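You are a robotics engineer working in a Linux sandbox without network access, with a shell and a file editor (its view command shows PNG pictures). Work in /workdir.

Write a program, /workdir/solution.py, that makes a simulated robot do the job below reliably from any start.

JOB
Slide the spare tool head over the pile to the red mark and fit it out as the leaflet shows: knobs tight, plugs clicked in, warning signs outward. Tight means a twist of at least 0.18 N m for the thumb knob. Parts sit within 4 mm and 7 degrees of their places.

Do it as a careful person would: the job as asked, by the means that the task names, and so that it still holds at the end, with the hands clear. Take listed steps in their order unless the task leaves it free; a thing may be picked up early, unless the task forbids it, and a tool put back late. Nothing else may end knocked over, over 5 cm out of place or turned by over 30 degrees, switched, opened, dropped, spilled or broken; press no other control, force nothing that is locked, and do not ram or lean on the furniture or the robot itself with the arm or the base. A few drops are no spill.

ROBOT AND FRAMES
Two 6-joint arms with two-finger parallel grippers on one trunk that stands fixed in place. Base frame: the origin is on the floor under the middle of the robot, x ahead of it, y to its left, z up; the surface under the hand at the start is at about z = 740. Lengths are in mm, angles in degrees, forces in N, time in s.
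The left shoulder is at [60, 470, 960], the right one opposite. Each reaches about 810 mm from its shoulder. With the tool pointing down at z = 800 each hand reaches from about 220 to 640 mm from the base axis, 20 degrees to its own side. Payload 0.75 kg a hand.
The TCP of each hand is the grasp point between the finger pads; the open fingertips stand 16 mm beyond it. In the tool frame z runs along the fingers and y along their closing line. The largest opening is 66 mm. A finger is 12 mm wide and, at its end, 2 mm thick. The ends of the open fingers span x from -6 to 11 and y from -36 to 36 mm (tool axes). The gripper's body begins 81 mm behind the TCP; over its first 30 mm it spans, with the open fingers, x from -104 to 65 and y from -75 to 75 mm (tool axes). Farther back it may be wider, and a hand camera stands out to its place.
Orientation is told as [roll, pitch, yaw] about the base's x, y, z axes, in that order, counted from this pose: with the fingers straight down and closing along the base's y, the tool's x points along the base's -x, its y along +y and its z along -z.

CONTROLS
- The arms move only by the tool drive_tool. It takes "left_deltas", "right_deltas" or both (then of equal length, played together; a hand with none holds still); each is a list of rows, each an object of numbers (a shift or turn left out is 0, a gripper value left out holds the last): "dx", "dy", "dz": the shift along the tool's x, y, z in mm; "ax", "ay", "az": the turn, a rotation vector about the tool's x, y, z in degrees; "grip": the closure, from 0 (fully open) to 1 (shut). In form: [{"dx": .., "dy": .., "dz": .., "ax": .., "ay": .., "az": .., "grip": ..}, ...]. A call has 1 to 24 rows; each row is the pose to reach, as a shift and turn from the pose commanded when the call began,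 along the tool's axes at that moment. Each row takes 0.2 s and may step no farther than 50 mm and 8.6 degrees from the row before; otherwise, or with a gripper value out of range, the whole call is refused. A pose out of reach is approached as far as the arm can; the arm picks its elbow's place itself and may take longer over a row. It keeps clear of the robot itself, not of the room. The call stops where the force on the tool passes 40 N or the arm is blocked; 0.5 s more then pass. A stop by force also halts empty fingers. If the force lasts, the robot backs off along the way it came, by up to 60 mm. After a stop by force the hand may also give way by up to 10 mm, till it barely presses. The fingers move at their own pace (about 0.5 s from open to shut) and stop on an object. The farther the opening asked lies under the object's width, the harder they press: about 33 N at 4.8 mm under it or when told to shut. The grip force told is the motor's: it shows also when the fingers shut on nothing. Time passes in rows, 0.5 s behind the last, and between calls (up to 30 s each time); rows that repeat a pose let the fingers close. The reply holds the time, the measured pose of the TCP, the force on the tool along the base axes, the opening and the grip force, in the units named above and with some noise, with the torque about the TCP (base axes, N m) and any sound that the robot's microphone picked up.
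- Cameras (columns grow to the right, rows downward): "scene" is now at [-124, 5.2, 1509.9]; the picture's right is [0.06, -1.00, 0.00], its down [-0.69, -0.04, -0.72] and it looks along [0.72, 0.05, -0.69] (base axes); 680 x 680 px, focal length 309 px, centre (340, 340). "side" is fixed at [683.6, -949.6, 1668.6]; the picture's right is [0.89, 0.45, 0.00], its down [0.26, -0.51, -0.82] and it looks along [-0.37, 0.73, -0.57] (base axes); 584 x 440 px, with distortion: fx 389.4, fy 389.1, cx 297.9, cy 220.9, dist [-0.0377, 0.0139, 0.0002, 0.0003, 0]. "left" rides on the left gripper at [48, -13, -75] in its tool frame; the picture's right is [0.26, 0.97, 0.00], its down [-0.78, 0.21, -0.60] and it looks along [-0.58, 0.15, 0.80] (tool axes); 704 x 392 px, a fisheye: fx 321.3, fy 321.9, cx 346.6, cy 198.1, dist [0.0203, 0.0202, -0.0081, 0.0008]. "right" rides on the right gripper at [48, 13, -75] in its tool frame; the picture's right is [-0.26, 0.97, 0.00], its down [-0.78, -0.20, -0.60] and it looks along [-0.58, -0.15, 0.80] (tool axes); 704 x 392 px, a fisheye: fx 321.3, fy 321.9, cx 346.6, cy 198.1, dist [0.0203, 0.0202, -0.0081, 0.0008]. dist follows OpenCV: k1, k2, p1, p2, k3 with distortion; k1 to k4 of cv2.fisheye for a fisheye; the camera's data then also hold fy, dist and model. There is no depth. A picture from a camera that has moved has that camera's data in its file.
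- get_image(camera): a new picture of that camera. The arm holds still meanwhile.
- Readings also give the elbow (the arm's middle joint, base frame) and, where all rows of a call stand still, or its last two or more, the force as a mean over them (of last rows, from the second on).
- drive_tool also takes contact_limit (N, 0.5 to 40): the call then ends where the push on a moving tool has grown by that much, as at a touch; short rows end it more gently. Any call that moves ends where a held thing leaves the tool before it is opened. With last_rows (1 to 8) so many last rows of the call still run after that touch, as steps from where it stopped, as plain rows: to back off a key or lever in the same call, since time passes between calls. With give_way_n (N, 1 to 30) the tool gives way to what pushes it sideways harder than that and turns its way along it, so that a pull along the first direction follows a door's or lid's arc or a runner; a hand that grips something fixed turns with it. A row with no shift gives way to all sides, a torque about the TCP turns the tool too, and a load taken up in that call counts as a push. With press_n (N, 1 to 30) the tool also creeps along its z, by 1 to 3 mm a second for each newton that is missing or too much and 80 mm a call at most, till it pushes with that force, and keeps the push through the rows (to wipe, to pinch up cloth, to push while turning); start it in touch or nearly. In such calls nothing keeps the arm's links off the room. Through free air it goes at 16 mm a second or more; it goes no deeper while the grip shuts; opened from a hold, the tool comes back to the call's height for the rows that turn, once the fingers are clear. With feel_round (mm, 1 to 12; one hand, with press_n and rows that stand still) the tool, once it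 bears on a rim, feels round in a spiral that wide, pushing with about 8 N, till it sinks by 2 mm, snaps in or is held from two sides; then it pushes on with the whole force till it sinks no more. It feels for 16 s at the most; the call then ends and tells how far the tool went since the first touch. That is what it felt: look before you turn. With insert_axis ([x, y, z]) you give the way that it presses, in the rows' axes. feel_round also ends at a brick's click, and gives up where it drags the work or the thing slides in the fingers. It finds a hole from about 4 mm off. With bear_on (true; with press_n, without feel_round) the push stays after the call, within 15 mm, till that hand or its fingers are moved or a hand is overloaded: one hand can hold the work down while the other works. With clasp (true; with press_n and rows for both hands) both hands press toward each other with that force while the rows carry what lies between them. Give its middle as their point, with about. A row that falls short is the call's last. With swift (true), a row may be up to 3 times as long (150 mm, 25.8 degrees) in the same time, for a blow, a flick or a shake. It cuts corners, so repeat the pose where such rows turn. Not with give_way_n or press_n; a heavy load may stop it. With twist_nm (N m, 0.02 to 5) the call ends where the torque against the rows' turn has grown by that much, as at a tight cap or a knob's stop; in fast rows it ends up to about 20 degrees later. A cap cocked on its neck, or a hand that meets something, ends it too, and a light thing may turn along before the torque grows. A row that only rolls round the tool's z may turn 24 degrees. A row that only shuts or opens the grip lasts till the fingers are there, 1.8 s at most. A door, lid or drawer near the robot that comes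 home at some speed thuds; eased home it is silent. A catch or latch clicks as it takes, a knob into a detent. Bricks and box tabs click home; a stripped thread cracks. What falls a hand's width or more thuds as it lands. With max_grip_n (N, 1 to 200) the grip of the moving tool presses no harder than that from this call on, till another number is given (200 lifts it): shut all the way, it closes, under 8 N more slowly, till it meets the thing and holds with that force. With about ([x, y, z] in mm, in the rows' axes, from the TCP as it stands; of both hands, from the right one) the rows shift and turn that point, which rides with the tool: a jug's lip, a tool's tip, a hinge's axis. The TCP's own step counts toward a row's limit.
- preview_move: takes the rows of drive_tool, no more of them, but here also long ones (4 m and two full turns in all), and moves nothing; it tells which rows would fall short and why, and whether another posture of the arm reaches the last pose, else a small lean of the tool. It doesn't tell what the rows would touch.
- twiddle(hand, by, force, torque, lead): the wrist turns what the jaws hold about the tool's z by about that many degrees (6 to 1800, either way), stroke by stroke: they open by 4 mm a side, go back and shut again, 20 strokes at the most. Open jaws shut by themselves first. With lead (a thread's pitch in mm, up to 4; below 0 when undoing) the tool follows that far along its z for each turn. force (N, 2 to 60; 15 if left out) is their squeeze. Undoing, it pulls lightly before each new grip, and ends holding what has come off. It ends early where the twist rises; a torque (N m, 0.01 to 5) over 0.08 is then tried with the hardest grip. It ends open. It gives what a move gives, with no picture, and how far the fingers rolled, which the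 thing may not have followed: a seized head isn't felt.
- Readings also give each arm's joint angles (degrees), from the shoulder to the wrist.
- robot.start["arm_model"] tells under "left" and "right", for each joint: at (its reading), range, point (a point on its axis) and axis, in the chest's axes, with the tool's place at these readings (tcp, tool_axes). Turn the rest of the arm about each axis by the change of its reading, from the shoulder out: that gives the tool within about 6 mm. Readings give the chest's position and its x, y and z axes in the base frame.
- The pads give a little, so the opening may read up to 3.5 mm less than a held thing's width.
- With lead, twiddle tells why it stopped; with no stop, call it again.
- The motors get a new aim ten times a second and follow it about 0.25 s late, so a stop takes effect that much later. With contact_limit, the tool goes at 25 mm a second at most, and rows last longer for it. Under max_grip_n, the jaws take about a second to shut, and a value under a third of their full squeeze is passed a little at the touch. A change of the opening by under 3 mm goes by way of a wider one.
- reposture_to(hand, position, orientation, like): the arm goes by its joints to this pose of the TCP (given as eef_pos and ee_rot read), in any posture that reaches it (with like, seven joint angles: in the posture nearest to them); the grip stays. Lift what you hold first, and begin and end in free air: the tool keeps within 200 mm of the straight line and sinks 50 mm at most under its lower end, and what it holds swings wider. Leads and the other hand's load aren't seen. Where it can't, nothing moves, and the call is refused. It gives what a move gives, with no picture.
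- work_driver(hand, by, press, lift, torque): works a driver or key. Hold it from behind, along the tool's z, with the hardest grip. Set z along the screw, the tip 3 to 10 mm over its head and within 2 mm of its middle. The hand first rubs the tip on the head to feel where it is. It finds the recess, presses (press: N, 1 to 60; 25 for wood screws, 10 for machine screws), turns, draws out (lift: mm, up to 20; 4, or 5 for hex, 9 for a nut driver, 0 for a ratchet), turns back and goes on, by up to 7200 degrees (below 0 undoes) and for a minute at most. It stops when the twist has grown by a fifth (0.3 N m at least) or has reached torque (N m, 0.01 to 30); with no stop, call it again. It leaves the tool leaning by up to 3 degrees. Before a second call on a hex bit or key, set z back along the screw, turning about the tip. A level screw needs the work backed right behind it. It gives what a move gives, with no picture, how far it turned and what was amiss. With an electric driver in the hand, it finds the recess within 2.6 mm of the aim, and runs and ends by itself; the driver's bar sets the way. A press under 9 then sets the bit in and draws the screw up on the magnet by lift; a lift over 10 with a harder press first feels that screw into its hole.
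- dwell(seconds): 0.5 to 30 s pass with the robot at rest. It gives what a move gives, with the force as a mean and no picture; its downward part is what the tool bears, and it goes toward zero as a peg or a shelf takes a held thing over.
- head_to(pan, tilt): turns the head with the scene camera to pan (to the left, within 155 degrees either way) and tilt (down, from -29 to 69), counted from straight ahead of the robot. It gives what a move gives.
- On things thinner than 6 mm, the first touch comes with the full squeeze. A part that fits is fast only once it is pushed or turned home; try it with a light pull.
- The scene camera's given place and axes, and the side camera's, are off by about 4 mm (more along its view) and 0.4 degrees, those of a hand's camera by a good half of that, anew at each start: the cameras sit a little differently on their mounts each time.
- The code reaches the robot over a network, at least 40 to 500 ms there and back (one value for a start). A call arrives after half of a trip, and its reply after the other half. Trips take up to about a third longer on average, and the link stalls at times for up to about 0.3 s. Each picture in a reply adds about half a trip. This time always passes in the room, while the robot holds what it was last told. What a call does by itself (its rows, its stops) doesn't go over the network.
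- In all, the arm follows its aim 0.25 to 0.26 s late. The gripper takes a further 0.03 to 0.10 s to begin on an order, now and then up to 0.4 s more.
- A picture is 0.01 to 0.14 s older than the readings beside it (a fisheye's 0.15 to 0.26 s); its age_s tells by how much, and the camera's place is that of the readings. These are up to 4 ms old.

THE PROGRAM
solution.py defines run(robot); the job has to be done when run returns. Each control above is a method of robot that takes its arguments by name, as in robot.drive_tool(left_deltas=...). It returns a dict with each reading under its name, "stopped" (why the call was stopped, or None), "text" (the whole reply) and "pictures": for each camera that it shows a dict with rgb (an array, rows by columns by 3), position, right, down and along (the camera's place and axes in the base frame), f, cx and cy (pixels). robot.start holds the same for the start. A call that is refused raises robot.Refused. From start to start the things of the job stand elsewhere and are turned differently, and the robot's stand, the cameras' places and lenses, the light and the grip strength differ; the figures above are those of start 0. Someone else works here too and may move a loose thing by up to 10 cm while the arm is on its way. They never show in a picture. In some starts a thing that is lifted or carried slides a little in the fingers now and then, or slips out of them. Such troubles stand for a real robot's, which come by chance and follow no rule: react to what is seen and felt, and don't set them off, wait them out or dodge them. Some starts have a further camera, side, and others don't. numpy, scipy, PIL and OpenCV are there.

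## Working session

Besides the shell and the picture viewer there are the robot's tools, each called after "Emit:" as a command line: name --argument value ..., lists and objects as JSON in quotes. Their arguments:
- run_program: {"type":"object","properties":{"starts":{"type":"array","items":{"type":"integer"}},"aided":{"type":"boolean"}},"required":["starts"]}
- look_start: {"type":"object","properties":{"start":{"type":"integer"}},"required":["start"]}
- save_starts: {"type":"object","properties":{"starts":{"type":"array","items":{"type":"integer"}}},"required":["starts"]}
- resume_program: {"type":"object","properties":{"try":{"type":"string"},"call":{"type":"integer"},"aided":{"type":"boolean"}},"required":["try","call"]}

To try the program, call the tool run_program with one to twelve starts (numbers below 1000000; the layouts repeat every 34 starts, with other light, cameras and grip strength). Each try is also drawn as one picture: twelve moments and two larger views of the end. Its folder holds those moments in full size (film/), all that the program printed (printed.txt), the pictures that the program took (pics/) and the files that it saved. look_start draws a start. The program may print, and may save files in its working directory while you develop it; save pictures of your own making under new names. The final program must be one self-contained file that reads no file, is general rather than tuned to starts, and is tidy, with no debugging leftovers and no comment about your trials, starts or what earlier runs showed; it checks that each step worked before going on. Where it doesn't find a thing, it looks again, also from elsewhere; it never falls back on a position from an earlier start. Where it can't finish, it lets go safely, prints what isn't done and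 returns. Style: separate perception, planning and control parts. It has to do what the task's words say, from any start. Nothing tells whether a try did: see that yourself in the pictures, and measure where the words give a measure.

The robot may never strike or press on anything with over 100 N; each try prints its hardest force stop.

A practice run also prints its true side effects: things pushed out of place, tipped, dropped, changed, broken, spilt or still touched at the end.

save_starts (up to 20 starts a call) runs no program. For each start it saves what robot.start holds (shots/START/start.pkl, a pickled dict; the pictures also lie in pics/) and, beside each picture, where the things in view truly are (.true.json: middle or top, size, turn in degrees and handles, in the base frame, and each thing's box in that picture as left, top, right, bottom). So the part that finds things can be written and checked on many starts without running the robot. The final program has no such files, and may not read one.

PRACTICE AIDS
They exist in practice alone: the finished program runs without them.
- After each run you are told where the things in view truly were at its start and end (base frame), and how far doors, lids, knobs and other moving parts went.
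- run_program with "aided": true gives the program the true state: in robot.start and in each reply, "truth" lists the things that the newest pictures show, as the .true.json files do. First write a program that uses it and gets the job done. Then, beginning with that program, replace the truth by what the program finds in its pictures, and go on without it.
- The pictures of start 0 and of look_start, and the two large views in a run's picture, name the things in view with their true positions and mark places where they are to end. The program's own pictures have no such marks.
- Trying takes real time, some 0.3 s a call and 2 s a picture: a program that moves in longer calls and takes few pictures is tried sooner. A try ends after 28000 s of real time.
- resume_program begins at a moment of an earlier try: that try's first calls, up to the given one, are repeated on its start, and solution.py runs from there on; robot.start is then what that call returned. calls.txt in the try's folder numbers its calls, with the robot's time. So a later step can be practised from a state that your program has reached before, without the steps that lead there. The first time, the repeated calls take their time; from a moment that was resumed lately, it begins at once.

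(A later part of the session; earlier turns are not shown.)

View /workdir/v/a.png

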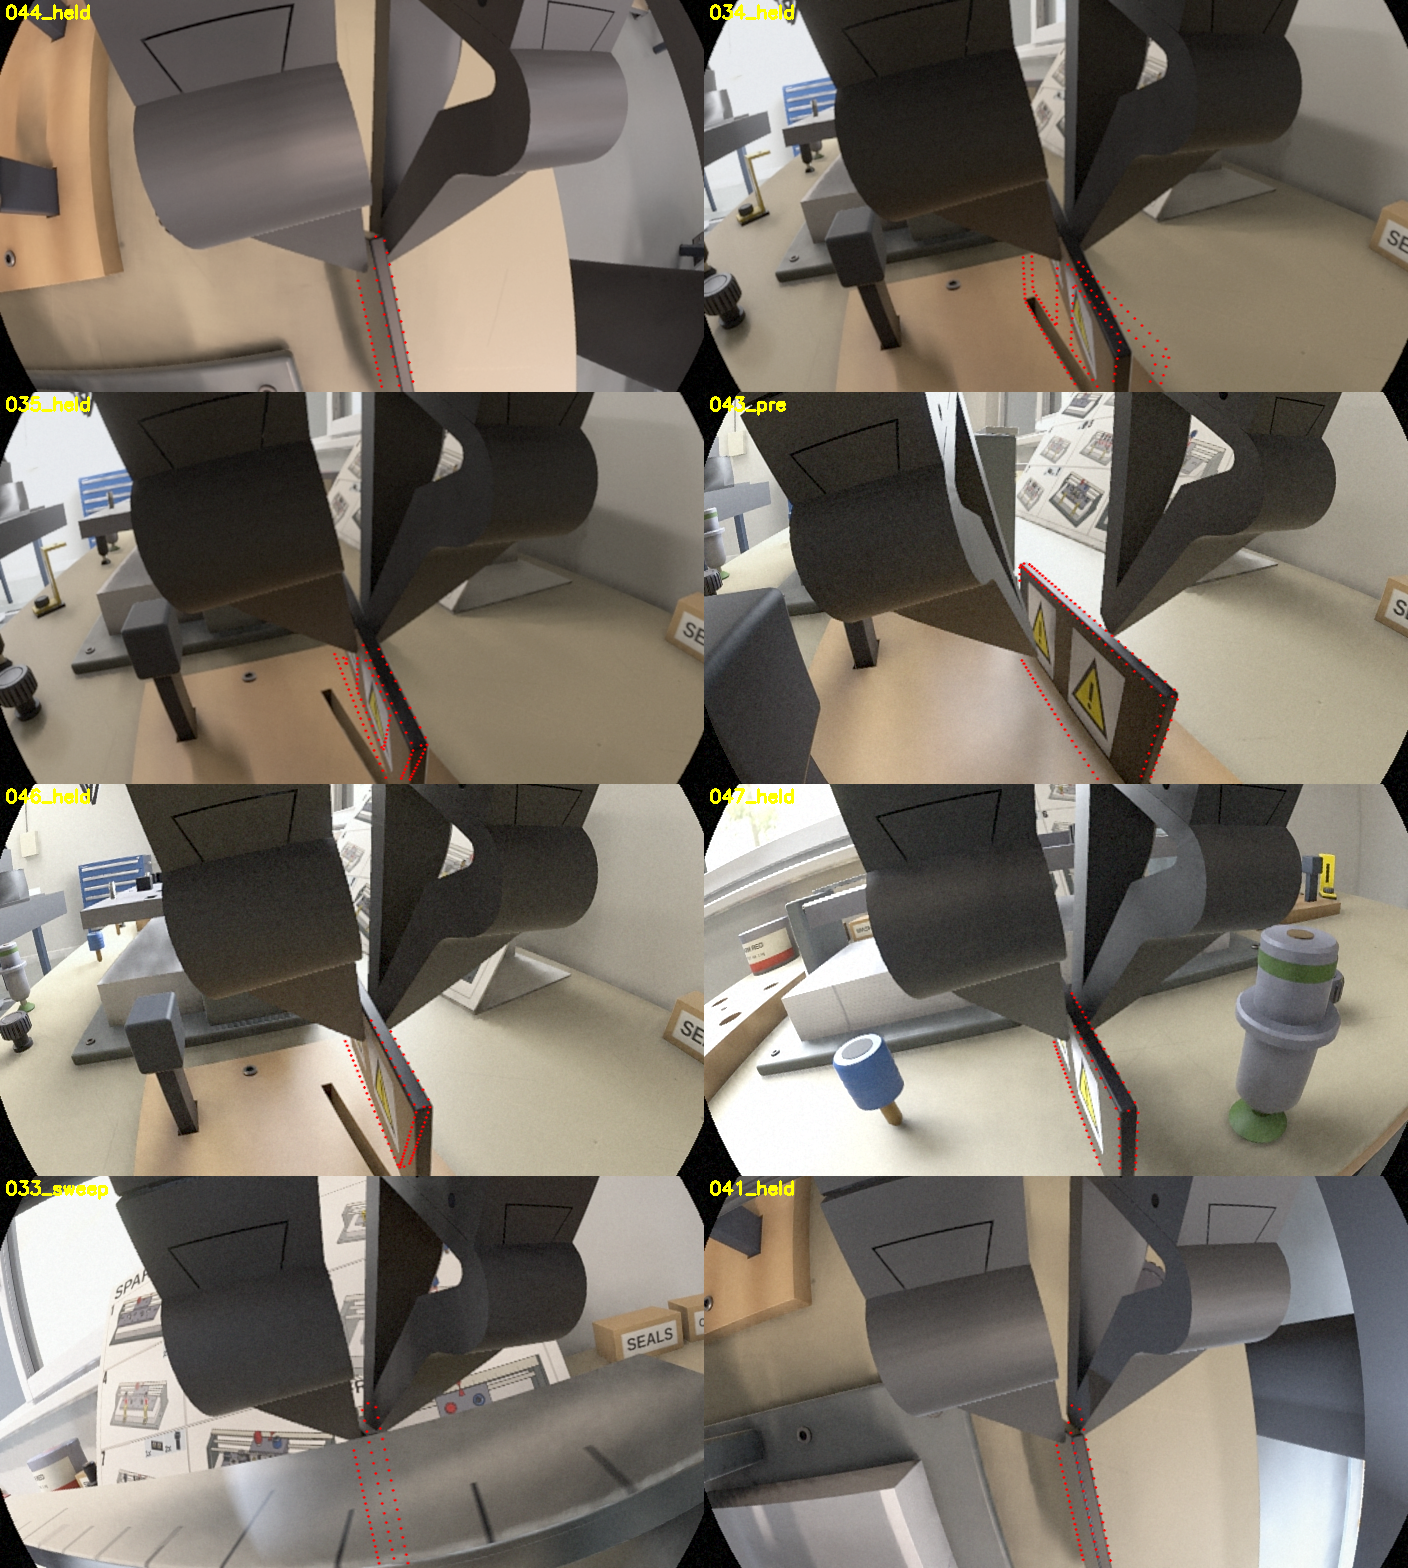

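```bash
cd /workdir; wc -l src/*; ls runs | tail -20; df -h /workdir | tail -1
```

```text
    19 src/00_head.py
   252 src/10_geometry.py
    76 src/15_linkage.py
    56 src/20_models.py
    71 src/22_fixture.py
   155 src/24_parts.py
   102 src/30_bench.py
   232 src/40_camera.py
   137 src/42_calibration.py
    83 src/44_parts_seen.py
   158 src/46_search.py
   399 src/50_planning.py
   117 src/52_sweeping.py
   201 src/60_arm.py
   359 src/70_hand.py
   287 src/80_job.py
  2704 total
032_start17
032_start19
032_start2
032_start6
032_start8
033_start0
033_start16
033_start17
033_start19
033_start3
033_start9
034_start19
035_start19
036_start19
037_start0
037_start11
037_start12
037_start19
037_start4
037_start7
/dev/vda        252G  8.3G   73G  11% /
```

```bash
cd /workdir; cat src/80_job*
```

```text
# =============================================================================
# Control: the job
# =============================================================================

class Job:
    """Goes through the leaflet's steps with both hands, one hand at a time."""

    # For a hand's calibration: a point of the head (y outward), azimuth aside, lean and distance.
    GAZES = [((0, 0, 100), 0, 5, 260), ((-20, 90, 100), 35, 0, 220), ((0, -40, 100), -35, 20, 200),
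             ((-20, 60, 100), -40, -10, 240), ((10, 0, 100), 40, 25, 170), ((-30, 40, 100), 0, -5, 170)]

    def __init__(self, robot):
        self.bench = Bench(np.eye(4))
        self.hands = {side: Hand(robot, side, self.bench) for side in SIDES}
        self.planners = [hand.planner for hand in self.hands.values()]
        self.busy = None            # the hand that is away from its rest
        self.unsure = []            # the parts that have to be looked for anew
        self.lookouts, self.cells = {}, None

    def use(self, side):
        hand = self.hands[side]
        if self.busy not in (None, hand):
            self.busy.park()
        self.busy = hand
        return hand

    # -- finding things --------------------------------------------------------------

    def locate(self):
        """Find the fixture; from then on all poses are in its frame."""
        for hand in self.hands.values():
            hand.anchor(hand.rest)
        for yaw, side in itertools.product((0, -15, 15), self.hands):
            hand = self.hands[side]
            for y, azimuth in ((250, -35), (150, -35), (300, -10), (150, 0), (50, -30)):
                hand.calibration.start_from(np.eye(4))
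                hand.travel([pose((380, hand.outward * y, 1040), leaning(hand.outward * azimuth, 0))])
                if find_fixture(hand.picture(), hand.calibration, hand.joints, yaw):
                    self.bench.base, self.busy = hand.calibration.stand, hand
                    return
            hand.calibration.start_from(np.eye(4))
            hand.travel([hand.rest])
        raise Trouble("the spare tool head was not found")

    def calibrate(self, hand):
        """Look at the head from several sides, to learn the arm's errors. Returns the views."""
        views, calibration = [], hand.calibration
        for target, aside, lean, distance in self.GAZES:
            for more in (0, 10, 20):
                tool = hand.planner.gaze(vec(*target) * (1, hand.outward, 1), aside * hand.outward,
                                         lean + more, distance)
                if hand.planner.can_hover(tool):
                    hand.go(tool)
                    views.append(hand.look())
                    hand.drift = np.eye(4)
                    break
        if sum(view.fit is not None for view in views) < 3:
            raise Trouble(f"the {hand.side} camera did not make out the head")
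        calibration.seen_mount = calibration.mount
        for _ in range(2):
            for view in views:
                view.mount = calibration.seen_mount
            changes = [twist_between(calibration.mount, fit_mount(view)[0]) for view in views]
            calibration.seen_mount = nudged(calibration.mount, np.median(changes, 0), calibration.mount[:3, 3])
        self.bench.base = calibration.stand
        self.lookouts[hand.side] = Lookouts(hand.planner, views[-1], self.cells)
        return views

    def overlook(self, side, wishes):
        """Take the view that shows most of the wished cells, and lessen the wishes by it."""
        lookouts = self.lookouts[side]
        number, _ = lookouts.best(wishes)
        hand = self.use(side)
        hand.set_opening(OPENING)
        hand.go(lookouts.tools[number])
        lookouts.used(number)
        wishes *= 1 - 0.6 * lookouts.shown[number]
        return hand.look()

    def survey(self):
        """Calibrate each hand, overlook the table with it, and find the leaflet and all parts."""
        cells = self.bench.ground(25).reshape(-1, 3) + 20 * UP
        self.cells = cells[(apply(inverse(self.bench.base), cells)[:, 0] < 810)
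                           & (LEAFLET.distance(cells - (220, -80, 0)) > 0)]
        survey, wishes = Survey(self.bench), np.ones(len(self.cells), np.float32)
        for side in sorted(SIDES, key=lambda side: side != self.busy.side):
            if self.hands[side] is not self.busy:
                self.hands[side].calibration.start_from(self.bench.base)
            for view in self.calibrate(self.use(side)):
                survey.add(view)
            for _ in range(7):
                survey.add(self.overlook(side, wishes))
        leaflet = survey.leaflet()
        if leaflet is not None:
            self.bench.leaflet = LEAFLET, leaflet
        self.search(survey, wishes)

    def search(self, survey, wishes):
        """Find the parts that are missing, with more and more views."""
        bench = self.bench
        for effort in range(7):
            for lying, kind in itertools.product((False, True) if effort else (False,), KINDS[::-1]):
                if survey.views and bench.missing(kind):
                    least = Survey.SURE - 0.025 * effort if lying else Survey.LIKELY
                    found = survey.find(kind, bench.missing(kind), bench.things() + [bench.leaflet], lying, least)
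                    bench.parts += [Part(kind, where) for where in found]
            if not any(map(bench.missing, KINDS)):
                return
            merits = {side: self.lookouts[side].best(wishes)[1] for side in SIDES}
            merits[self.busy.side] *= 1.3
            for _ in range(3):
                survey.add(self.overlook(max(merits, key=merits.get), wishes))

    def search_again(self, parts):
        """Forget where some parts were, and look for them, first of all near the first."""
        self.bench.parts = [part for part in self.bench.parts if part not in parts]
        for lookouts in self.lookouts.values():
            lookouts.forget()
        near, count = parts[0].middle, len(self.bench.parts)
        self.search(Survey(self.bench, near), np.float32(0.02 + closeness(self.cells, near, 90)))
        for found, part in itertools.product(self.bench.parts[count:], parts):
            if found.kind is part.kind and norm(found.middle - part.middle) < 8:
                found.mishaps = part.mishaps

    # -- checking --------------------------------------------------------------------

    def gazes(self, target):
        """Views of a point of the head from the front, with the nearer hand."""
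        side = min(SIDES, key=lambda side: norm(self.hands[side].calibration.shoulder - target))
        hand = self.use(side)
        hand.set_opening(OPENING)
        ahead = heading(target - hand.calibration.shoulder)
        for aside, lean in ((-ahead, 25), (0, 15), (-ahead / 2, 35), (-1.5 * ahead, 15)):
            tool = hand.planner.gaze(target, aside, lean, 190)
            if hand.planner.can_hover(tool):
                hand.go(tool)
                yield hand.look()

    def check(self, part, hand=None):
        """See that a part sits in its seat, and return its twist from there.

        A hand that is there already looks first. A part that sits badly counts as loose again.
        """
        tip, seen = pose(part.kind.tip), (SEEN, None)
        for view in itertools.chain([hand.look()] if hand else [], self.gazes(part.middle)):
            where, fit = fit_seated(view, part, self.bench.things(part))
            if fit.support > SEEN and fit.count > 40:
                miss = twist_between(part.pose @ tip, where @ tip)
                if norm(miss[:3]) < 2.8 and norm(miss[3:5]) < 6 and part.fast >= part.kind.clicks:
                    return miss
                seen = max(seen, (fit.support, where), key=lambda pair: pair[0])
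        if seen[1] is None:
            raise Lost(part, "is not in its seat")
        part.pose, part.seat, part.fast = seen[1], None, False
        raise Trouble(f"the {part.kind.name} sits badly")

    def square(self, separator, skew):
        for _ in range(3):
            transfer = plan_squaring(self.planners, separator)
            if abs(skew) < 2.5 or transfer.cost == np.inf:
                return
            hand = self.use(transfer.side)
            hand.square(separator, transfer.take)
            skew = self.check(separator, hand)[5]

    # -- the steps -------------------------------------------------------------------

    def slide_head(self, slack):
        for _ in range(4):
            if abs(self.bench.head_miss) <= slack:
                return
            transfer = plan_slide(self.planners, self.bench.head_miss)
            if transfer.cost == np.inf:
                break
            self.use(transfer.side).slide(transfer.take)
        raise Trouble("the head does not stand at the mark")

    @contextlib.contextmanager
    def handling(self, part, transfer):
        """The hand that has taken the part. Trouble counts against its grasp."""
        hand = self.use(transfer.side)
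        try:
            hand.take(part, transfer)
            yield hand
        except Trouble:
            part.mishaps[hand.side][transfer.grasp] += 1
            raise

    def relay(self, part, transfer):
        with self.handling(part, transfer) as hand:
            hand.stand(transfer.place, transfer.put)

    def deliver(self, part, seat, transfers):
        """Make the first of the transfers: onto the table, or else into the seat."""
        if len(transfers) > 1:
            return self.relay(part, transfers[0])
        with self.handling(part, transfers[0]) as hand:
            hand.fit(seat, transfers[0].put)
            miss = self.check(part, hand)
            if part.kind is SEPARATOR:
                self.square(part, miss[5])

    def fetch(self, part, guard, transfers, sweep):
        """Do the next thing toward sweeping a part out from behind the frame with the guard."""
        ahead = ahead_in_lane(self.bench, part, sweep.side)
        for other in ahead:
            transfer = Delivery(self.planners, other).aside()
            if transfer.cost < np.inf:
                return self.relay(other, transfer)
        if len(transfers) > 1:
            return self.relay(guard, transfers[0])
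        with self.handling(guard, transfers[0]) as hand:
            hand.sweep(sweep)
            self.unsure += [part, *ahead]
            part.pose = shifted(part.pose, (0, (guard.middle - part.middle)[1] + 30 * hand.outward, 0))
            hand.put_away()

    def advance(self, kind):
        """Do the next thing for the parts of a kind. False when there is nothing more to be done."""
        if self.busy.part:
            self.busy.put_away()
        if self.unsure:
            parts, self.unsure = self.unsure, []
            self.search_again(parts)
        slack = [part for part in self.bench.parts if part.kind is KNOB and part.seat is not None and not part.fast]
        if slack:
            stroke = plan_stroke(self.planners, slack[0])
            if stroke.cost < np.inf:
                self.use(stroke.side).tighten(slack[0], stroke)
            return stroke.cost < np.inf
        self.slide_head(2.5)
        if plan := plan_step(self.planners, kind):
            self.deliver(*plan)
            return True
        for part in self.bench.loose(kind):
            if plan := plan_sweep(self.planners, part):
                self.fetch(part, *plan)
                return True
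        return False

    def fit_all(self, kind):
        for _ in range(26):
            try:
                if not self.advance(kind):
                    return
            except Trouble as trouble:
                print(f"Trying again: {trouble}.")
                self.unsure += [trouble.part] if isinstance(trouble, Lost) else []

    def undone(self, kinds=KINDS):
        """What is still to be done, in words."""
        left = [f"{len(self.bench.free_seats(kind))} x {kind.name} not fitted"
                for kind in kinds if self.bench.free_seats(kind)]
        return left + [f"a {part.kind.name} is not fast" for part in self.bench.parts
                       if part.kind in kinds and part.seat is not None and not part.fast
                       and (part.kind is KNOB or part.kind.clicks)]

    def work(self):
        self.locate()
        self.survey()
        self.slide_head(1.5)
        for step in STEPS:
            for kind in step:
                self.fit_all(kind)
            if self.undone(step):
                break
        self.slide_head(1.8)

    def withdraw(self):
        """Put down what is still held, and draw the hand clear of the work."""
        if self.busy:
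            if self.busy.part:
                self.busy.put_away()
            self.busy.park()


def run(robot):
    job = Job(robot)
    for stage in (job.work, job.withdraw):
        try:
            stage()
        except (Trouble, robot.Refused) as trouble:
            print(f"Stopped: {trouble}.")
    undone = ["the head is not at the mark"] * bool(abs(job.bench.head_miss) > 3) + job.undone()
    print("Not done: " + "; ".join(undone) + "." if undone else "The head stands at the mark and is fitted out.")
```

```bash
cd /workdir; cat src/50_planning.py src/52_sweeping.py
```

```text
# =============================================================================
# Planning: where the hand can hold a part, and how it gets there
# =============================================================================

WAY_OUT = 45.0              # how far the open hand backs away from a part
LIFT = 35.0                 # how far a part is first raised
CRUISE = 245.0              # the tool's height on long ways


def clearance(points, things, enough, floor=0.0):
    """Least distance from the points to the table and the things, up to enough."""
    least = min(enough, points[:, 2].min() - floor)
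    low, high = points.min(0), points.max(0)
    for body, where in things:
        reach, middle = max(least, 0.0), where[:3, :3] @ body.middle + where[:3, 3]
        if norm(middle - middle.clip(low, high)) > body.radius + reach:
            continue
        local = (points - where[:3, 3]) @ where[:3, :3]
        near = (np.abs(local - body.middle) < body.half + reach).all(1)
        if near.any():
            least = min(least, body.distance(local[near]).min())
    return least


class Stance:
    """The hand at a part: its pose, its opening when shut and when open, and the way it comes and goes."""

    def __init__(self, tool=None, width=0.0, spare=0.0, way_out=None, cost=np.inf):
        self.tool, self.width, self.opening = tool, width, min(width + spare, OPENING)
        self.way_out, self.cost = way_out, cost

    @property
    def outside(self):
        return shifted(self.tool, self.way_out)


class Planner:
    """Plans for one arm."""

    def __init__(self, side, calibration, bench):
        self.side, self.calibration, self.bench = side, calibration, bench
        self.linkage = calibration.linkage

    def strain(self, tools, most=1.0):
        return self.linkage.strain(self.calibration.flange(tools), most)

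    def room(self, tool, opening, things, load=None):
        """Clearance of the fingers with their load, and that of the palm and the forearm."""
        fingers = finger_skins(opening) if load is None else np.vstack([finger_skins(opening), load])
        frames = self.linkage.frames(self.linkage.joints(self.calibration.flange(tool)))
        forearm = apply(self.calibration.stand, np.linspace(frames[3][:3, 3], frames[5][:3, 3], 12))
        things = things + [self.bench.leaflet, (TRUNK, self.bench.base)]
        return (clearance(apply(tool, fingers), things, 12.0),
                min(clearance(apply(tool, PALM_SKINS[self.side]), things, 20.0),
                    clearance(forearm, things[:-1], 50.0) - 30))

    def _crowding(self, tools, opening, things):
        """The cost of coming near things at any of these poses."""
        cost = 0.0
        for tool in tools:
            fingers, palm = self.room(tool, opening, things)
            if fingers < 0.5 or palm < 2:
                return np.inf
            cost = max(cost, max(0, 6 - fingers) / 2 + max(0, 14 - palm) / 4 + max(0, 6 - palm) / 2)
        return cost

    def stance(self, tool, width, lift, things, strain):
        """The best opening and way out for a hold at this pose, where the part takes up some width."""
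        best = Stance()
        held = self._crowding([tool, shifted(tool, lift)], width, things)
        for spare, price in ((16, 0.0), (10, 0.4), (6, 1.2)):
            if held + price + strain >= best.cost:
                break
            for k, way in enumerate((unit(UP - tool[:3, 2]), UP, -tool[:3, 2])):
                tools = np.array([shifted(tool, way * WAY_OUT * share) for share in (0, 0.5, 1)])
                cost = strain + price + 0.05 * k + 0.3 * self.strain(tools[-1])
                if cost + held < best.cost:
                    cost += max(held, self._crowding(tools, width + spare, things))
                    if cost < best.cost:
                        best = Stance(tool, width, spare, way * WAY_OUT, cost)
        return best

    def _raised(self, tool, height):
        flange = self.calibration.flange(shifted(tool, UP * max(0.0, height - tool[2, 3])))
        return self.calibration.unflange(self.linkage.pulled_in(flange, 8.0))

    def gaze(self, target, aside, lean, distance):
        """A pose, well over the work, in which the camera sees a point beside the fingertips."""
        axes = leaning(heading(target - self.calibration.shoulder) + aside, lean)
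        eye, along = self.calibration.seen_mount[:3, 3], self.calibration.seen_mount[:3, 2]
        sight = unit(0.6 * along - 0.4 * unit(eye))
        return self._raised(pose(target - axes @ (eye + sight * distance), axes), 200)

    def can_hover(self, tool):
        return self.strain(tool) < np.inf and min(self.room(tool, OPENING, self.bench.things())) >= 12

    def route(self, start, goal, opening, things, load=None):
        """Poses to pass through, joint by joint, on a clear way to the goal. A load is carried low."""
        def room(tool):
            sag = min(12.0, 0.15 * min(norm(tool[:3, 3] - end[:3, 3]) for end in (start, goal)))
            return min(self.room(shifted(tool, -sag * UP), opening, things, load))

        def least_room(way):
            joints = self.calibration.joints(np.array([start, *way, goal]))
            legs = [np.linspace(a, b, 2 + int(np.abs(b - a).max() / 1.5)) for a, b in zip(joints, joints[1:])]
            return min(room(self.calibration.tool(q)) for q in np.vstack(legs))

        def between(a, b, share):
            first, last = self.calibration.joints(np.array([a, b]))
            return self.calibration.tool(first + share * (last - first))

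        ways, low = [], max(start[2, 3], goal[2, 3])
        if norm(goal[:3, 3] - start[:3, 3]) < 150:
            ways += [[]] + [[self._raised(end, CRUISE)] for end in (goal, start) if load is None]
        for height in [low, low + 25, low + 50, low + 80] * (load is not None) + [CRUISE, CRUISE + 60]:
            up, over = self._raised(start, height), self._raised(goal, height)
            ways += [[between(up, over, share), over] for share in ((0,) if load is None else (0.6, 0.3, 0))]
        enough, rooms = min(room(start), room(goal)) - 1.0, []
        for way in ways:
            rooms.append(least_room(way))
            if rooms[-1] >= enough:
                break
        if max(rooms) < min(enough, 0.0) - 1.0:
            raise Trouble(f"the {self.side} hand has no clear way")
        return ways[int(np.argmax(rooms))] + [goal]


def askew_grasps(kind):
    """Each grasp also with the pads askew to the part, which gives way as they shut; and by how much."""
    skews = list(itertools.product((0, -10, 10, -20, 20), (0,) if kind.round else (0, -12, 12)))
    hinges = unit(np.cross(kind.grasps[:, :3, 1], UP) + 1e-3 * kind.grasps[:, :3, 2 if kind.round else 0])
    tools = [[nudged(tool, np.r_[0, 0, 0, tilt * hinge + twist * UP], site) for tilt, twist in skews]
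             for tool, site, hinge in zip(kind.grasps, kind.sites, hinges)]
    return np.array(tools), np.hypot(*np.transpose(skews))


class Station:
    """A part at one pose, and one arm's best stance there for each of its grasps."""

    def __init__(self, planner, part, where, lift, things, askew=False):
        kind = self.kind = part.kind
        self.planner, self.lift, self.things = planner, lift * UP, things
        self.costs = kind.costs + 2 * part.mishaps[planner.side]
        grasps, skews = askew_grasps(kind) if askew else (kind.grasps[:, None], np.zeros(1))
        self.tools = (where @ kind.symmetries @ grasps[:, :, None]).reshape(len(grasps), -1, 4, 4)
        self.skews = np.repeat(skews, len(kind.symmetries))
        flat = self.tools.reshape(-1, 4, 4)
        strains = (planner.strain(flat) + planner.strain(pose(self.lift) @ flat)) / 2
        self.strains = np.where(flat[:, 2, 2] < 0.1, strains, np.inf).reshape(len(grasps), -1) + self.skews / 7
        self.floor = self.strains.min(1)        # per grasp, what a stance costs at the least
        self._stances = {}

    def stance(self, grasp):
        if grasp not in self._stances:
            best = Stance()
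            for i in np.argsort(self.strains[grasp]):
                if self.strains[grasp, i] >= best.cost:
                    break
                width = self.kind.widths[grasp] + 0.22 * self.skews[i]
                stance = self.planner.stance(self.tools[grasp, i], width, self.lift, self.things,
                                             self.strains[grasp, i])
                best = min(best, stance, key=lambda s: s.cost)
            self._stances[grasp], self.floor[grasp] = best, best.cost
        return self._stances[grasp]


class Transfer:
    """The cheapest way for one of the arms to bring a part from one pose to another.

    takes and puts hold a station for each arm. The cost is inf where there is no way.
    """

    def __init__(self, takes, puts):
        self.cost = np.inf
        options = [(take.costs[g] + take.floor[g] + put.floor[g], g, take, put)
                   for take, put in zip(takes, puts) for g in range(len(take.floor))]
        for floor, g, take, put in sorted(options, key=lambda option: option[0]):
            if floor >= self.cost:
                break
            cost = take.costs[g] + put.stance(g).cost
            if cost + take.floor[g] < self.cost and cost + take.stance(g).cost < self.cost:
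                self.side, self.grasp = take.planner.side, g
                self.take, self.put = take.stance(g), put.stance(g)
                self.place = self.put.tool @ inverse(take.kind.grasps[g])
                self.cost = cost + self.take.cost

    @staticmethod
    def floor(takes, puts):
        return min((take.costs + take.floor + put.floor).min() for take, put in zip(takes, puts))


def stations(planners, part, where, lift, askew=False):
    things = planners[0].bench.things(part)
    return [Station(planner, part, where, lift, things, askew) for planner in planners]


def free_spots(bench, part, lying=False):
    """Clear places on the table, before the robot, where the part can be stood, or laid."""
    kind, things = part.kind, bench.things(part)
    if lying:
        options = kind.rests[1:], (-145, -175), range(-320, 321, 80), range(0, 360, 45)
    else:
        options = kind.rests[:1], (-125, -150, -175), range(-320, 321, 40), (0,) if kind.round else (0, -40, 40, -90, 90)
    for rest, x, y, yaw in itertools.product(*options):
        spot = pose(rotation=rot_z(yaw)) @ rest
        centre = apply(spot, kind.middle * lying)
        spot = shifted(spot, (x - centre[0], apply(bench.base, (400, y, 0))[1] - centre[1], 0))
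        if clearance(apply(spot, kind.skin), things, 30.0, floor=-np.inf) >= 30 - 10 * lying:
            yield spot


class Delivery:
    """Plans the transfers that bring a part to a seat, if need be by way of the table."""

    def __init__(self, planners, part):
        self.planners, self.part, self.bench = planners, part, planners[0].bench
        self.start = stations(planners, part, part.pose, LIFT, askew=True)
        self._spots = {}

    def spots(self, lying):
        if lying not in self._spots:
            self._spots[lying] = [stations(self.planners, self.part, spot, LIFT)
                                  for spot in free_spots(self.bench, self.part, lying)]
        return self._spots[lying]

    def plan(self, seat):
        """The transfers and their cost, which is inf where there is no way."""
        kind = self.part.kind
        end = stations(self.planners, self.part, shifted(self.bench.seat(kind, seat), kind.short * UP),
                       kind.entry + 11 - kind.short)
        transfers, cost = self.upright(end)
        return (transfers, cost) if cost < np.inf else self._laid_down_first(end)

    def upright(self, end, start=None):
        """Straight to the end, or with a stop on the table where the part is stood."""
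        start = start or self.start
        best, relay = [Transfer(start, end)], self.part.kind.relay
        cost = best[0].cost
        if cost > relay + 3:
            def floor(spot):
                return relay + Transfer.floor(start, spot) + Transfer.floor(spot, end)

            for spot in sorted(self.spots(False), key=floor)[:60]:
                if floor(spot) < cost - 0.5:
                    hops = [Transfer(start, spot), Transfer(spot, end)]
                    if relay + hops[0].cost + hops[1].cost < cost:
                        best, cost = hops, relay + hops[0].cost + hops[1].cost
        return best, cost

    def aside(self):
        """The transfer to a free spot on the table; its cost is inf where there is none."""
        spots = sorted(self.spots(not self.part.upright), key=lambda spot: Transfer.floor(self.start, spot))
        return min([Transfer(self.start, spot) for spot in spots[:20] or [[]]], key=lambda transfer: transfer.cost)

    def _laid_down_first(self, end):
        """For a part that lies badly: it is first laid where it is easier to take."""
        def floor(spot):
            return Transfer.floor(self.start, spot) + min(Transfer.floor(spot, end), 25)

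        if any(station.stance(grasp).cost < np.inf for station in self.start for grasp in range(len(station.floor))):
            hops = ((Transfer(self.start, spot), spot) for spot in sorted(self.spots(True), key=floor))
            for hop, spot in itertools.islice(((hop, spot) for hop, spot in hops if hop.cost < np.inf), 12):
                rest, cost = self.upright(end, spot)
                if cost < np.inf:
                    return [hop] + rest, hop.cost + 10 + cost
        return [], np.inf


def plan_rest(planner, part, grasp):
    """A spot on the table where the arm can stand, or else lay, the part that it holds, and its stance; or None."""
    for lying, most in ((False, 2.5), (False, 6), (True, 6)):
        for spot in sorted(free_spots(planner.bench, part, lying), key=lambda spot: norm(spot[:3, 3] - part.middle)):
            stance = stations([planner], part, spot, LIFT)[0].stance(grasp)
            if stance.cost < most:
                return spot, stance
    return None


def plan_step(planners, kind):
    """Share the loose parts of a kind among its free seats: (part, seat, transfers) of the first."""
    bench = planners[0].bench
    parts, seats = bench.loose(kind), bench.free_seats(kind)
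    deliveries = [Delivery(planners, part) for part in parts]
    plans = {(delivery.part, seat): delivery.plan(seat) for delivery in deliveries for seat in seats}

    def cost(pairing):
        return min(plans[pairing][1], 1000.0)

    shares = [list(zip(some, order)) for some in itertools.permutations(parts)
              for order in itertools.permutations(seats)]
    first = min(min(shares, key=lambda share: sum(map(cost, share))), key=cost, default=None)
    return (*first, plans[first][0]) if first and cost(first) < 1000 else None


def plan_slide(planners, distance):
    """The arm, and its stance, that can move the head's handle by a distance along y."""
    bench = planners[0].bench
    handle, things = Part(GRIP, bench.head), [thing for thing in bench.things() if thing[0] is not HEAD]
    ends = [[Station(planner, handle, shifted(bench.head, HANDLE + (0, y, 3)), 5, things) for planner in planners]
            for y in (0, distance)]
    return Transfer(*ends)


def plan_squaring(planners, separator):
    """The arm, and its stance, that can push a fitted separator's web against the plate."""
    before = stations(planners, Part(WEB, separator.pose), separator.pose, 5)
    return Transfer(before, before)


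class Stroke:
    """The longest clockwise sweep that an arm can make about a knob, with its hand at some lean."""

    STEP, OPENING = 8.0, 42.0

    def __init__(self, planner, knob, lean):
        self.side, self.lean = planner.side, lean
        things, grip = planner.bench.things(knob), apply(knob.pose, KNOB_GRIP)
        ahead = heading(grip - planner.calibration.shoulder)

        def tool(azimuth):
            axes = leaning(ahead + azimuth, lean)
            return pose(grip - axes[:, 2] * PINCH[2], axes)

        def free(azimuth):
            fingers, palm = planner.room(tool(azimuth), self.OPENING, things)
            stretch = planner.linkage.stretch(planner.calibration.flange(tool(azimuth)))
            return planner.strain(tool(azimuth)) < np.inf and stretch < 596 and fingers > 3 and palm > 8

        left, right = (list(itertools.takewhile(free, np.arange(0, end, np.sign(end) * self.STEP)))
                       for end in (155, -155))
        self.tools = np.array([tool(azimuth) for azimuth in left[:0:-1] + right])
        self.sweep = self.STEP * (len(self.tools) - 1)
        self.cost = 360 / self.sweep + lean / 12 if self.sweep > 0 else np.inf


def plan_stroke(planners, knob):
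    return min((Stroke(planner, knob, lean) for planner in planners for lean in (0, 12, 18, 24, 32, 40, 48)),
               key=lambda stroke: stroke.cost)


def holding(kind, place, hold, tool):
    """The tool's pose, next to the given one, that puts a held part at a place."""
    if not kind.round:
        return min((place @ symmetry @ inverse(hold) for symmetry in kind.symmetries),
                   key=lambda option: norm(twist_between(tool, option)[3:]))
    axes = aligning((tool @ hold)[:3, 2], place[:3, 2]) @ tool[:3, :3]
    return pose(place[:3, 3] - axes @ hold[:3, 3], axes)


def centred(hold, kind, grasp):
    """The part's pose in the tool's frame once the shutting fingers have centred it."""
    across = min((symmetry @ kind.grasps[grasp] for symmetry in kind.symmetries),
                 key=lambda tool: norm(turn_vector(hold @ tool)))
    pinch = apply(hold @ across, PINCH)
    twist = np.r_[0, -pinch[1], 0, turn_vector(aligning((hold @ across)[:3, 1], vec(0, 1, 0)))]
    return nudged(hold, twist, pinch)


class Lookouts:
    """The poses from which one arm can overlook the table, and how well each shows each point."""

    def __init__(self, planner, view, points):
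        self.planner, self.tools, self.eyes, shown = planner, [], [], []
        bench, mount, view = planner.bench, planner.calibration.seen_mount, copy.copy(view)
        depth = depth_image(view, view.fingers())
        for x, y, z in itertools.product(range(270, 790, 85), range(-560, 561, 112), (250, 330)):
            eye = apply(bench.base, (x, y, TABLE_TOP + z))
            ahead = heading(eye - planner.calibration.shoulder)
            axes = [leaning(ahead + aside, lean) for aside in range(-90, 91, 30) for lean in (-25, -5, 15, 35)]
            tools = np.array([pose(eye - rotation @ mount[:3, 3], rotation) for rotation in axes])
            tools = tools[planner.strain(tools) < 2.5]
            if len(tools):
                near = ((520 - np.linalg.norm(points - eye, axis=1)) / 200).clip(0, 1)
                near *= ~hidden(eye, points, bench.fixture(), 2.0)
            for tool in tools:
                view.pose = tool @ mount
                pixels = view.project(points)
                shown.append(near * view.shows(pixels, 25) * (sample(depth, pixels)[:, 0] > 1000))
                self.tools.append(tool)
                self.eyes.append(eye)
        self.shown, self.worth = np.array(shown, np.float32), np.ones(len(shown))

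    def best(self, wishes):
        """The number and the merit of the pose that shows most of what is wished for."""
        merits = self.shown @ wishes * self.worth
        for number in np.argsort(-merits):
            if self.planner.can_hover(self.tools[number]):
                return number, merits[number]
            self.worth[number] = 0
        return 0, 0.0

    def forget(self):
        self.worth[:] = 1

    def used(self, number):
        """Later views had better be from elsewhere."""
        self.worth *= np.clip(np.linalg.norm(self.eyes - self.eyes[number], axis=1) / 200, 0.3, 1)


# =============================================================================
# Planning: sweeping a part out from behind the frame, where no finger gets at it
# =============================================================================

LANE_XS, LANE_END = (95, 185), 225      # the lane behind the frame; its ends count from the frame's middle


def along_lane(points, side):
    """How far out the points are toward one side's end of the lane."""
    return (points[..., 1] + TRAVEL / 2) * outward(side)


def in_lane(part, beyond=15):
    return LANE_XS[0] < part.middle[0] < LANE_XS[1] and abs(along_lane(part.middle, "left")) < LANE_END + beyond


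def ahead_in_lane(bench, part, side):
    """The other parts that a sweep to this side would meet."""
    return [other for other in bench.parts if other is not part and in_lane(other, 70)
            and along_lane(other.middle, side) > along_lane(part.middle, side) - 60]


class Relief:
    """The height of the table and of some things on it, with a margin about them."""

    CELL, CORNER, SHAPE = 2.0, vec(-150, -400), (240, 400)

    def __init__(self, things, margin):
        cells = np.indices(self.SHAPE).reshape(2, -1).T * self.CELL + self.CORNER
        eye, heights = 1e6 * UP, np.full(len(cells), margin)
        rays = np.c_[cells, 0 * heights] - eye
        for body, where in things:
            entries = body.entries(apply(inverse(where), eye), rays @ where[:3, :3], margin)
            heights = np.maximum(heights, eye[2] * (1 - entries.min(0)))
        self.heights = cv2.dilate(heights.reshape(self.SHAPE), np.ones((1, 7)))

    def lifts(self, points):
        """How far each set of points has to rise to be clear."""
        cells = np.rint((points[..., :2] - self.CORNER) / self.CELL).astype(int).clip(0, np.array(self.SHAPE) - 1)
        return (self.heights[cells[..., 0], cells[..., 1]] - points[..., 2]).max(-1)


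class Sweep:
    """One arm's ways to draw the guard, hanging from its fingers, along the lane and past a part.

    It serves as a station for the guard, whose stance is where the hand comes to the lane's end.
    """

    STEP, OVER = 16.0, 85.0         # between the poses; the guard's height on its way in and out

    def __init__(self, planner, part, guard):
        bench, self.planner, self.side = planner.bench, planner, planner.side
        self.relief = Relief(bench.things(guard, part, *ahead_in_lane(bench, part, self.side)) + [bench.leaflet], 3.5)
        skin = apply(part.pose, part.kind.skin)
        reach = along_lane(skin, self.side)
        self.marks = np.arange(reach.min() - 8, max(LANE_END, reach.min() + 50) + self.STEP / 2, self.STEP)
        self.x, self.height = part.middle[0], skin[:, 2].max()
        ahead, sense = heading(part.middle - planner.calibration.shoulder), outward(self.side)
        self.tools = np.array([pose(rotation=leaning(ahead + sense * aside, lean) @ rot_z(sense * roll))
                               for aside in range(-30, 41, 10) for lean in range(20, 66, 5)
                               for roll in range(-50, 21, 10)])
        self.floor = np.where(np.abs(GUARD.sites[:, 1]) > 30, 0.0, np.inf)
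        self._stances = {}

    def stance(self, grasp):
        if grasp not in self._stances:
            self._stances[grasp] = Stance()
            if self.floor[grasp] < np.inf:
                way_in, _, self.floor[grasp] = self.path(inverse(GUARD.grasps[grasp]))
                self._stances[grasp] = Stance(way_in[0], cost=self.floor[grasp])
        return self._stances[grasp]

    def path(self, hold):
        """The hand's poses with this hold, in over the part and out low behind it, and their cost."""
        sense, turned = outward(self.side), self.tools[:, :3, :3].swapaxes(1, 2)
        plate, faces = apply(hold, GUARD.body.points) @ turned, turned[:, 1] * sense
        edge = apply(hold, [(0, -45 * np.sign(inverse(hold)[1, 3]), z) for z in (0, GUARD.height)]) @ turned
        points = np.concatenate([plate, np.vstack([finger_skins(4), PALM_SKINS[self.side]]) @ turned], 1)
        bottoms = plate[..., 2].min(1)
        fronts = np.where(plate[..., 2] < bottoms[:, None] + self.height - 10, plate[..., 1] * sense, -np.inf).max(1)
        slants = 6 * np.abs(faces[:, 0] + 0.15) + 4 * np.abs(faces[:, 2]) + np.ptp(edge[..., 2], axis=1) / 10

        def placed(mark, aside, chosen, coarseness):
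            """The poses, low and raised, of some turns of the hand at a mark, and their costs."""
            lows = self.tools[chosen]
            lows[:, 0, 3] = self.x + aside - edge[chosen, :, 0].mean(1)
            lows[:, 1, 3] = (mark - fronts[chosen]) * sense - TRAVEL / 2
            lows[:, 2, 3] = self.relief.lifts(points[chosen, ::coarseness] + lows[:, None, :3, 3])
            highs = lows.copy()
            highs[:, 2, 3] = np.maximum(lows[:, 2, 3], self.OVER - bottoms[chosen])
            strains = self.planner.strain(lows) + self.planner.strain(highs)
            heights = lows[:, 2, 3] + edge[chosen, :, 2].mean(1)
            return lows, highs, heights / 3 + abs(aside) / 8 + slants[chosen] + strains / 4

        steps, changes = [], np.zeros(len(turned))
        for mark in self.marks:
            options = []
            for aside in (-6, 0, 6, 12, 18):
                chosen = np.argsort(placed(mark, aside, np.arange(len(turned)), 9)[2] + changes)[:30]
                options += zip(*placed(mark, aside, chosen, 1), changes[chosen])
            steps.append(min(options, key=lambda option: option[2] + option[3]))
            changes = 5 * Rotation.from_matrix(turned @ steps[-1][0][:3, :3]).magnitude()
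        lows, highs, costs, _ = zip(*steps)
        return highs[::-1], [*lows, lows[-2], highs[-2]], max(costs) + len(steps) / 10


def plan_sweep(planners, part):
    """For a part in the lane: the guard, the transfers that bring it there, and the sweep. Or None."""
    guards = planners[0].bench.loose(GUARD)
    if guards and in_lane(part) and part is not guards[0]:
        sweeps = [Sweep(planner, part, guards[0]) for planner in planners]
        transfers, cost = Delivery(planners, guards[0]).upright(sweeps)
        if cost < np.inf:
            return guards[0], transfers, sweeps[SIDES.index(transfers[-1].side)]
    return None
```

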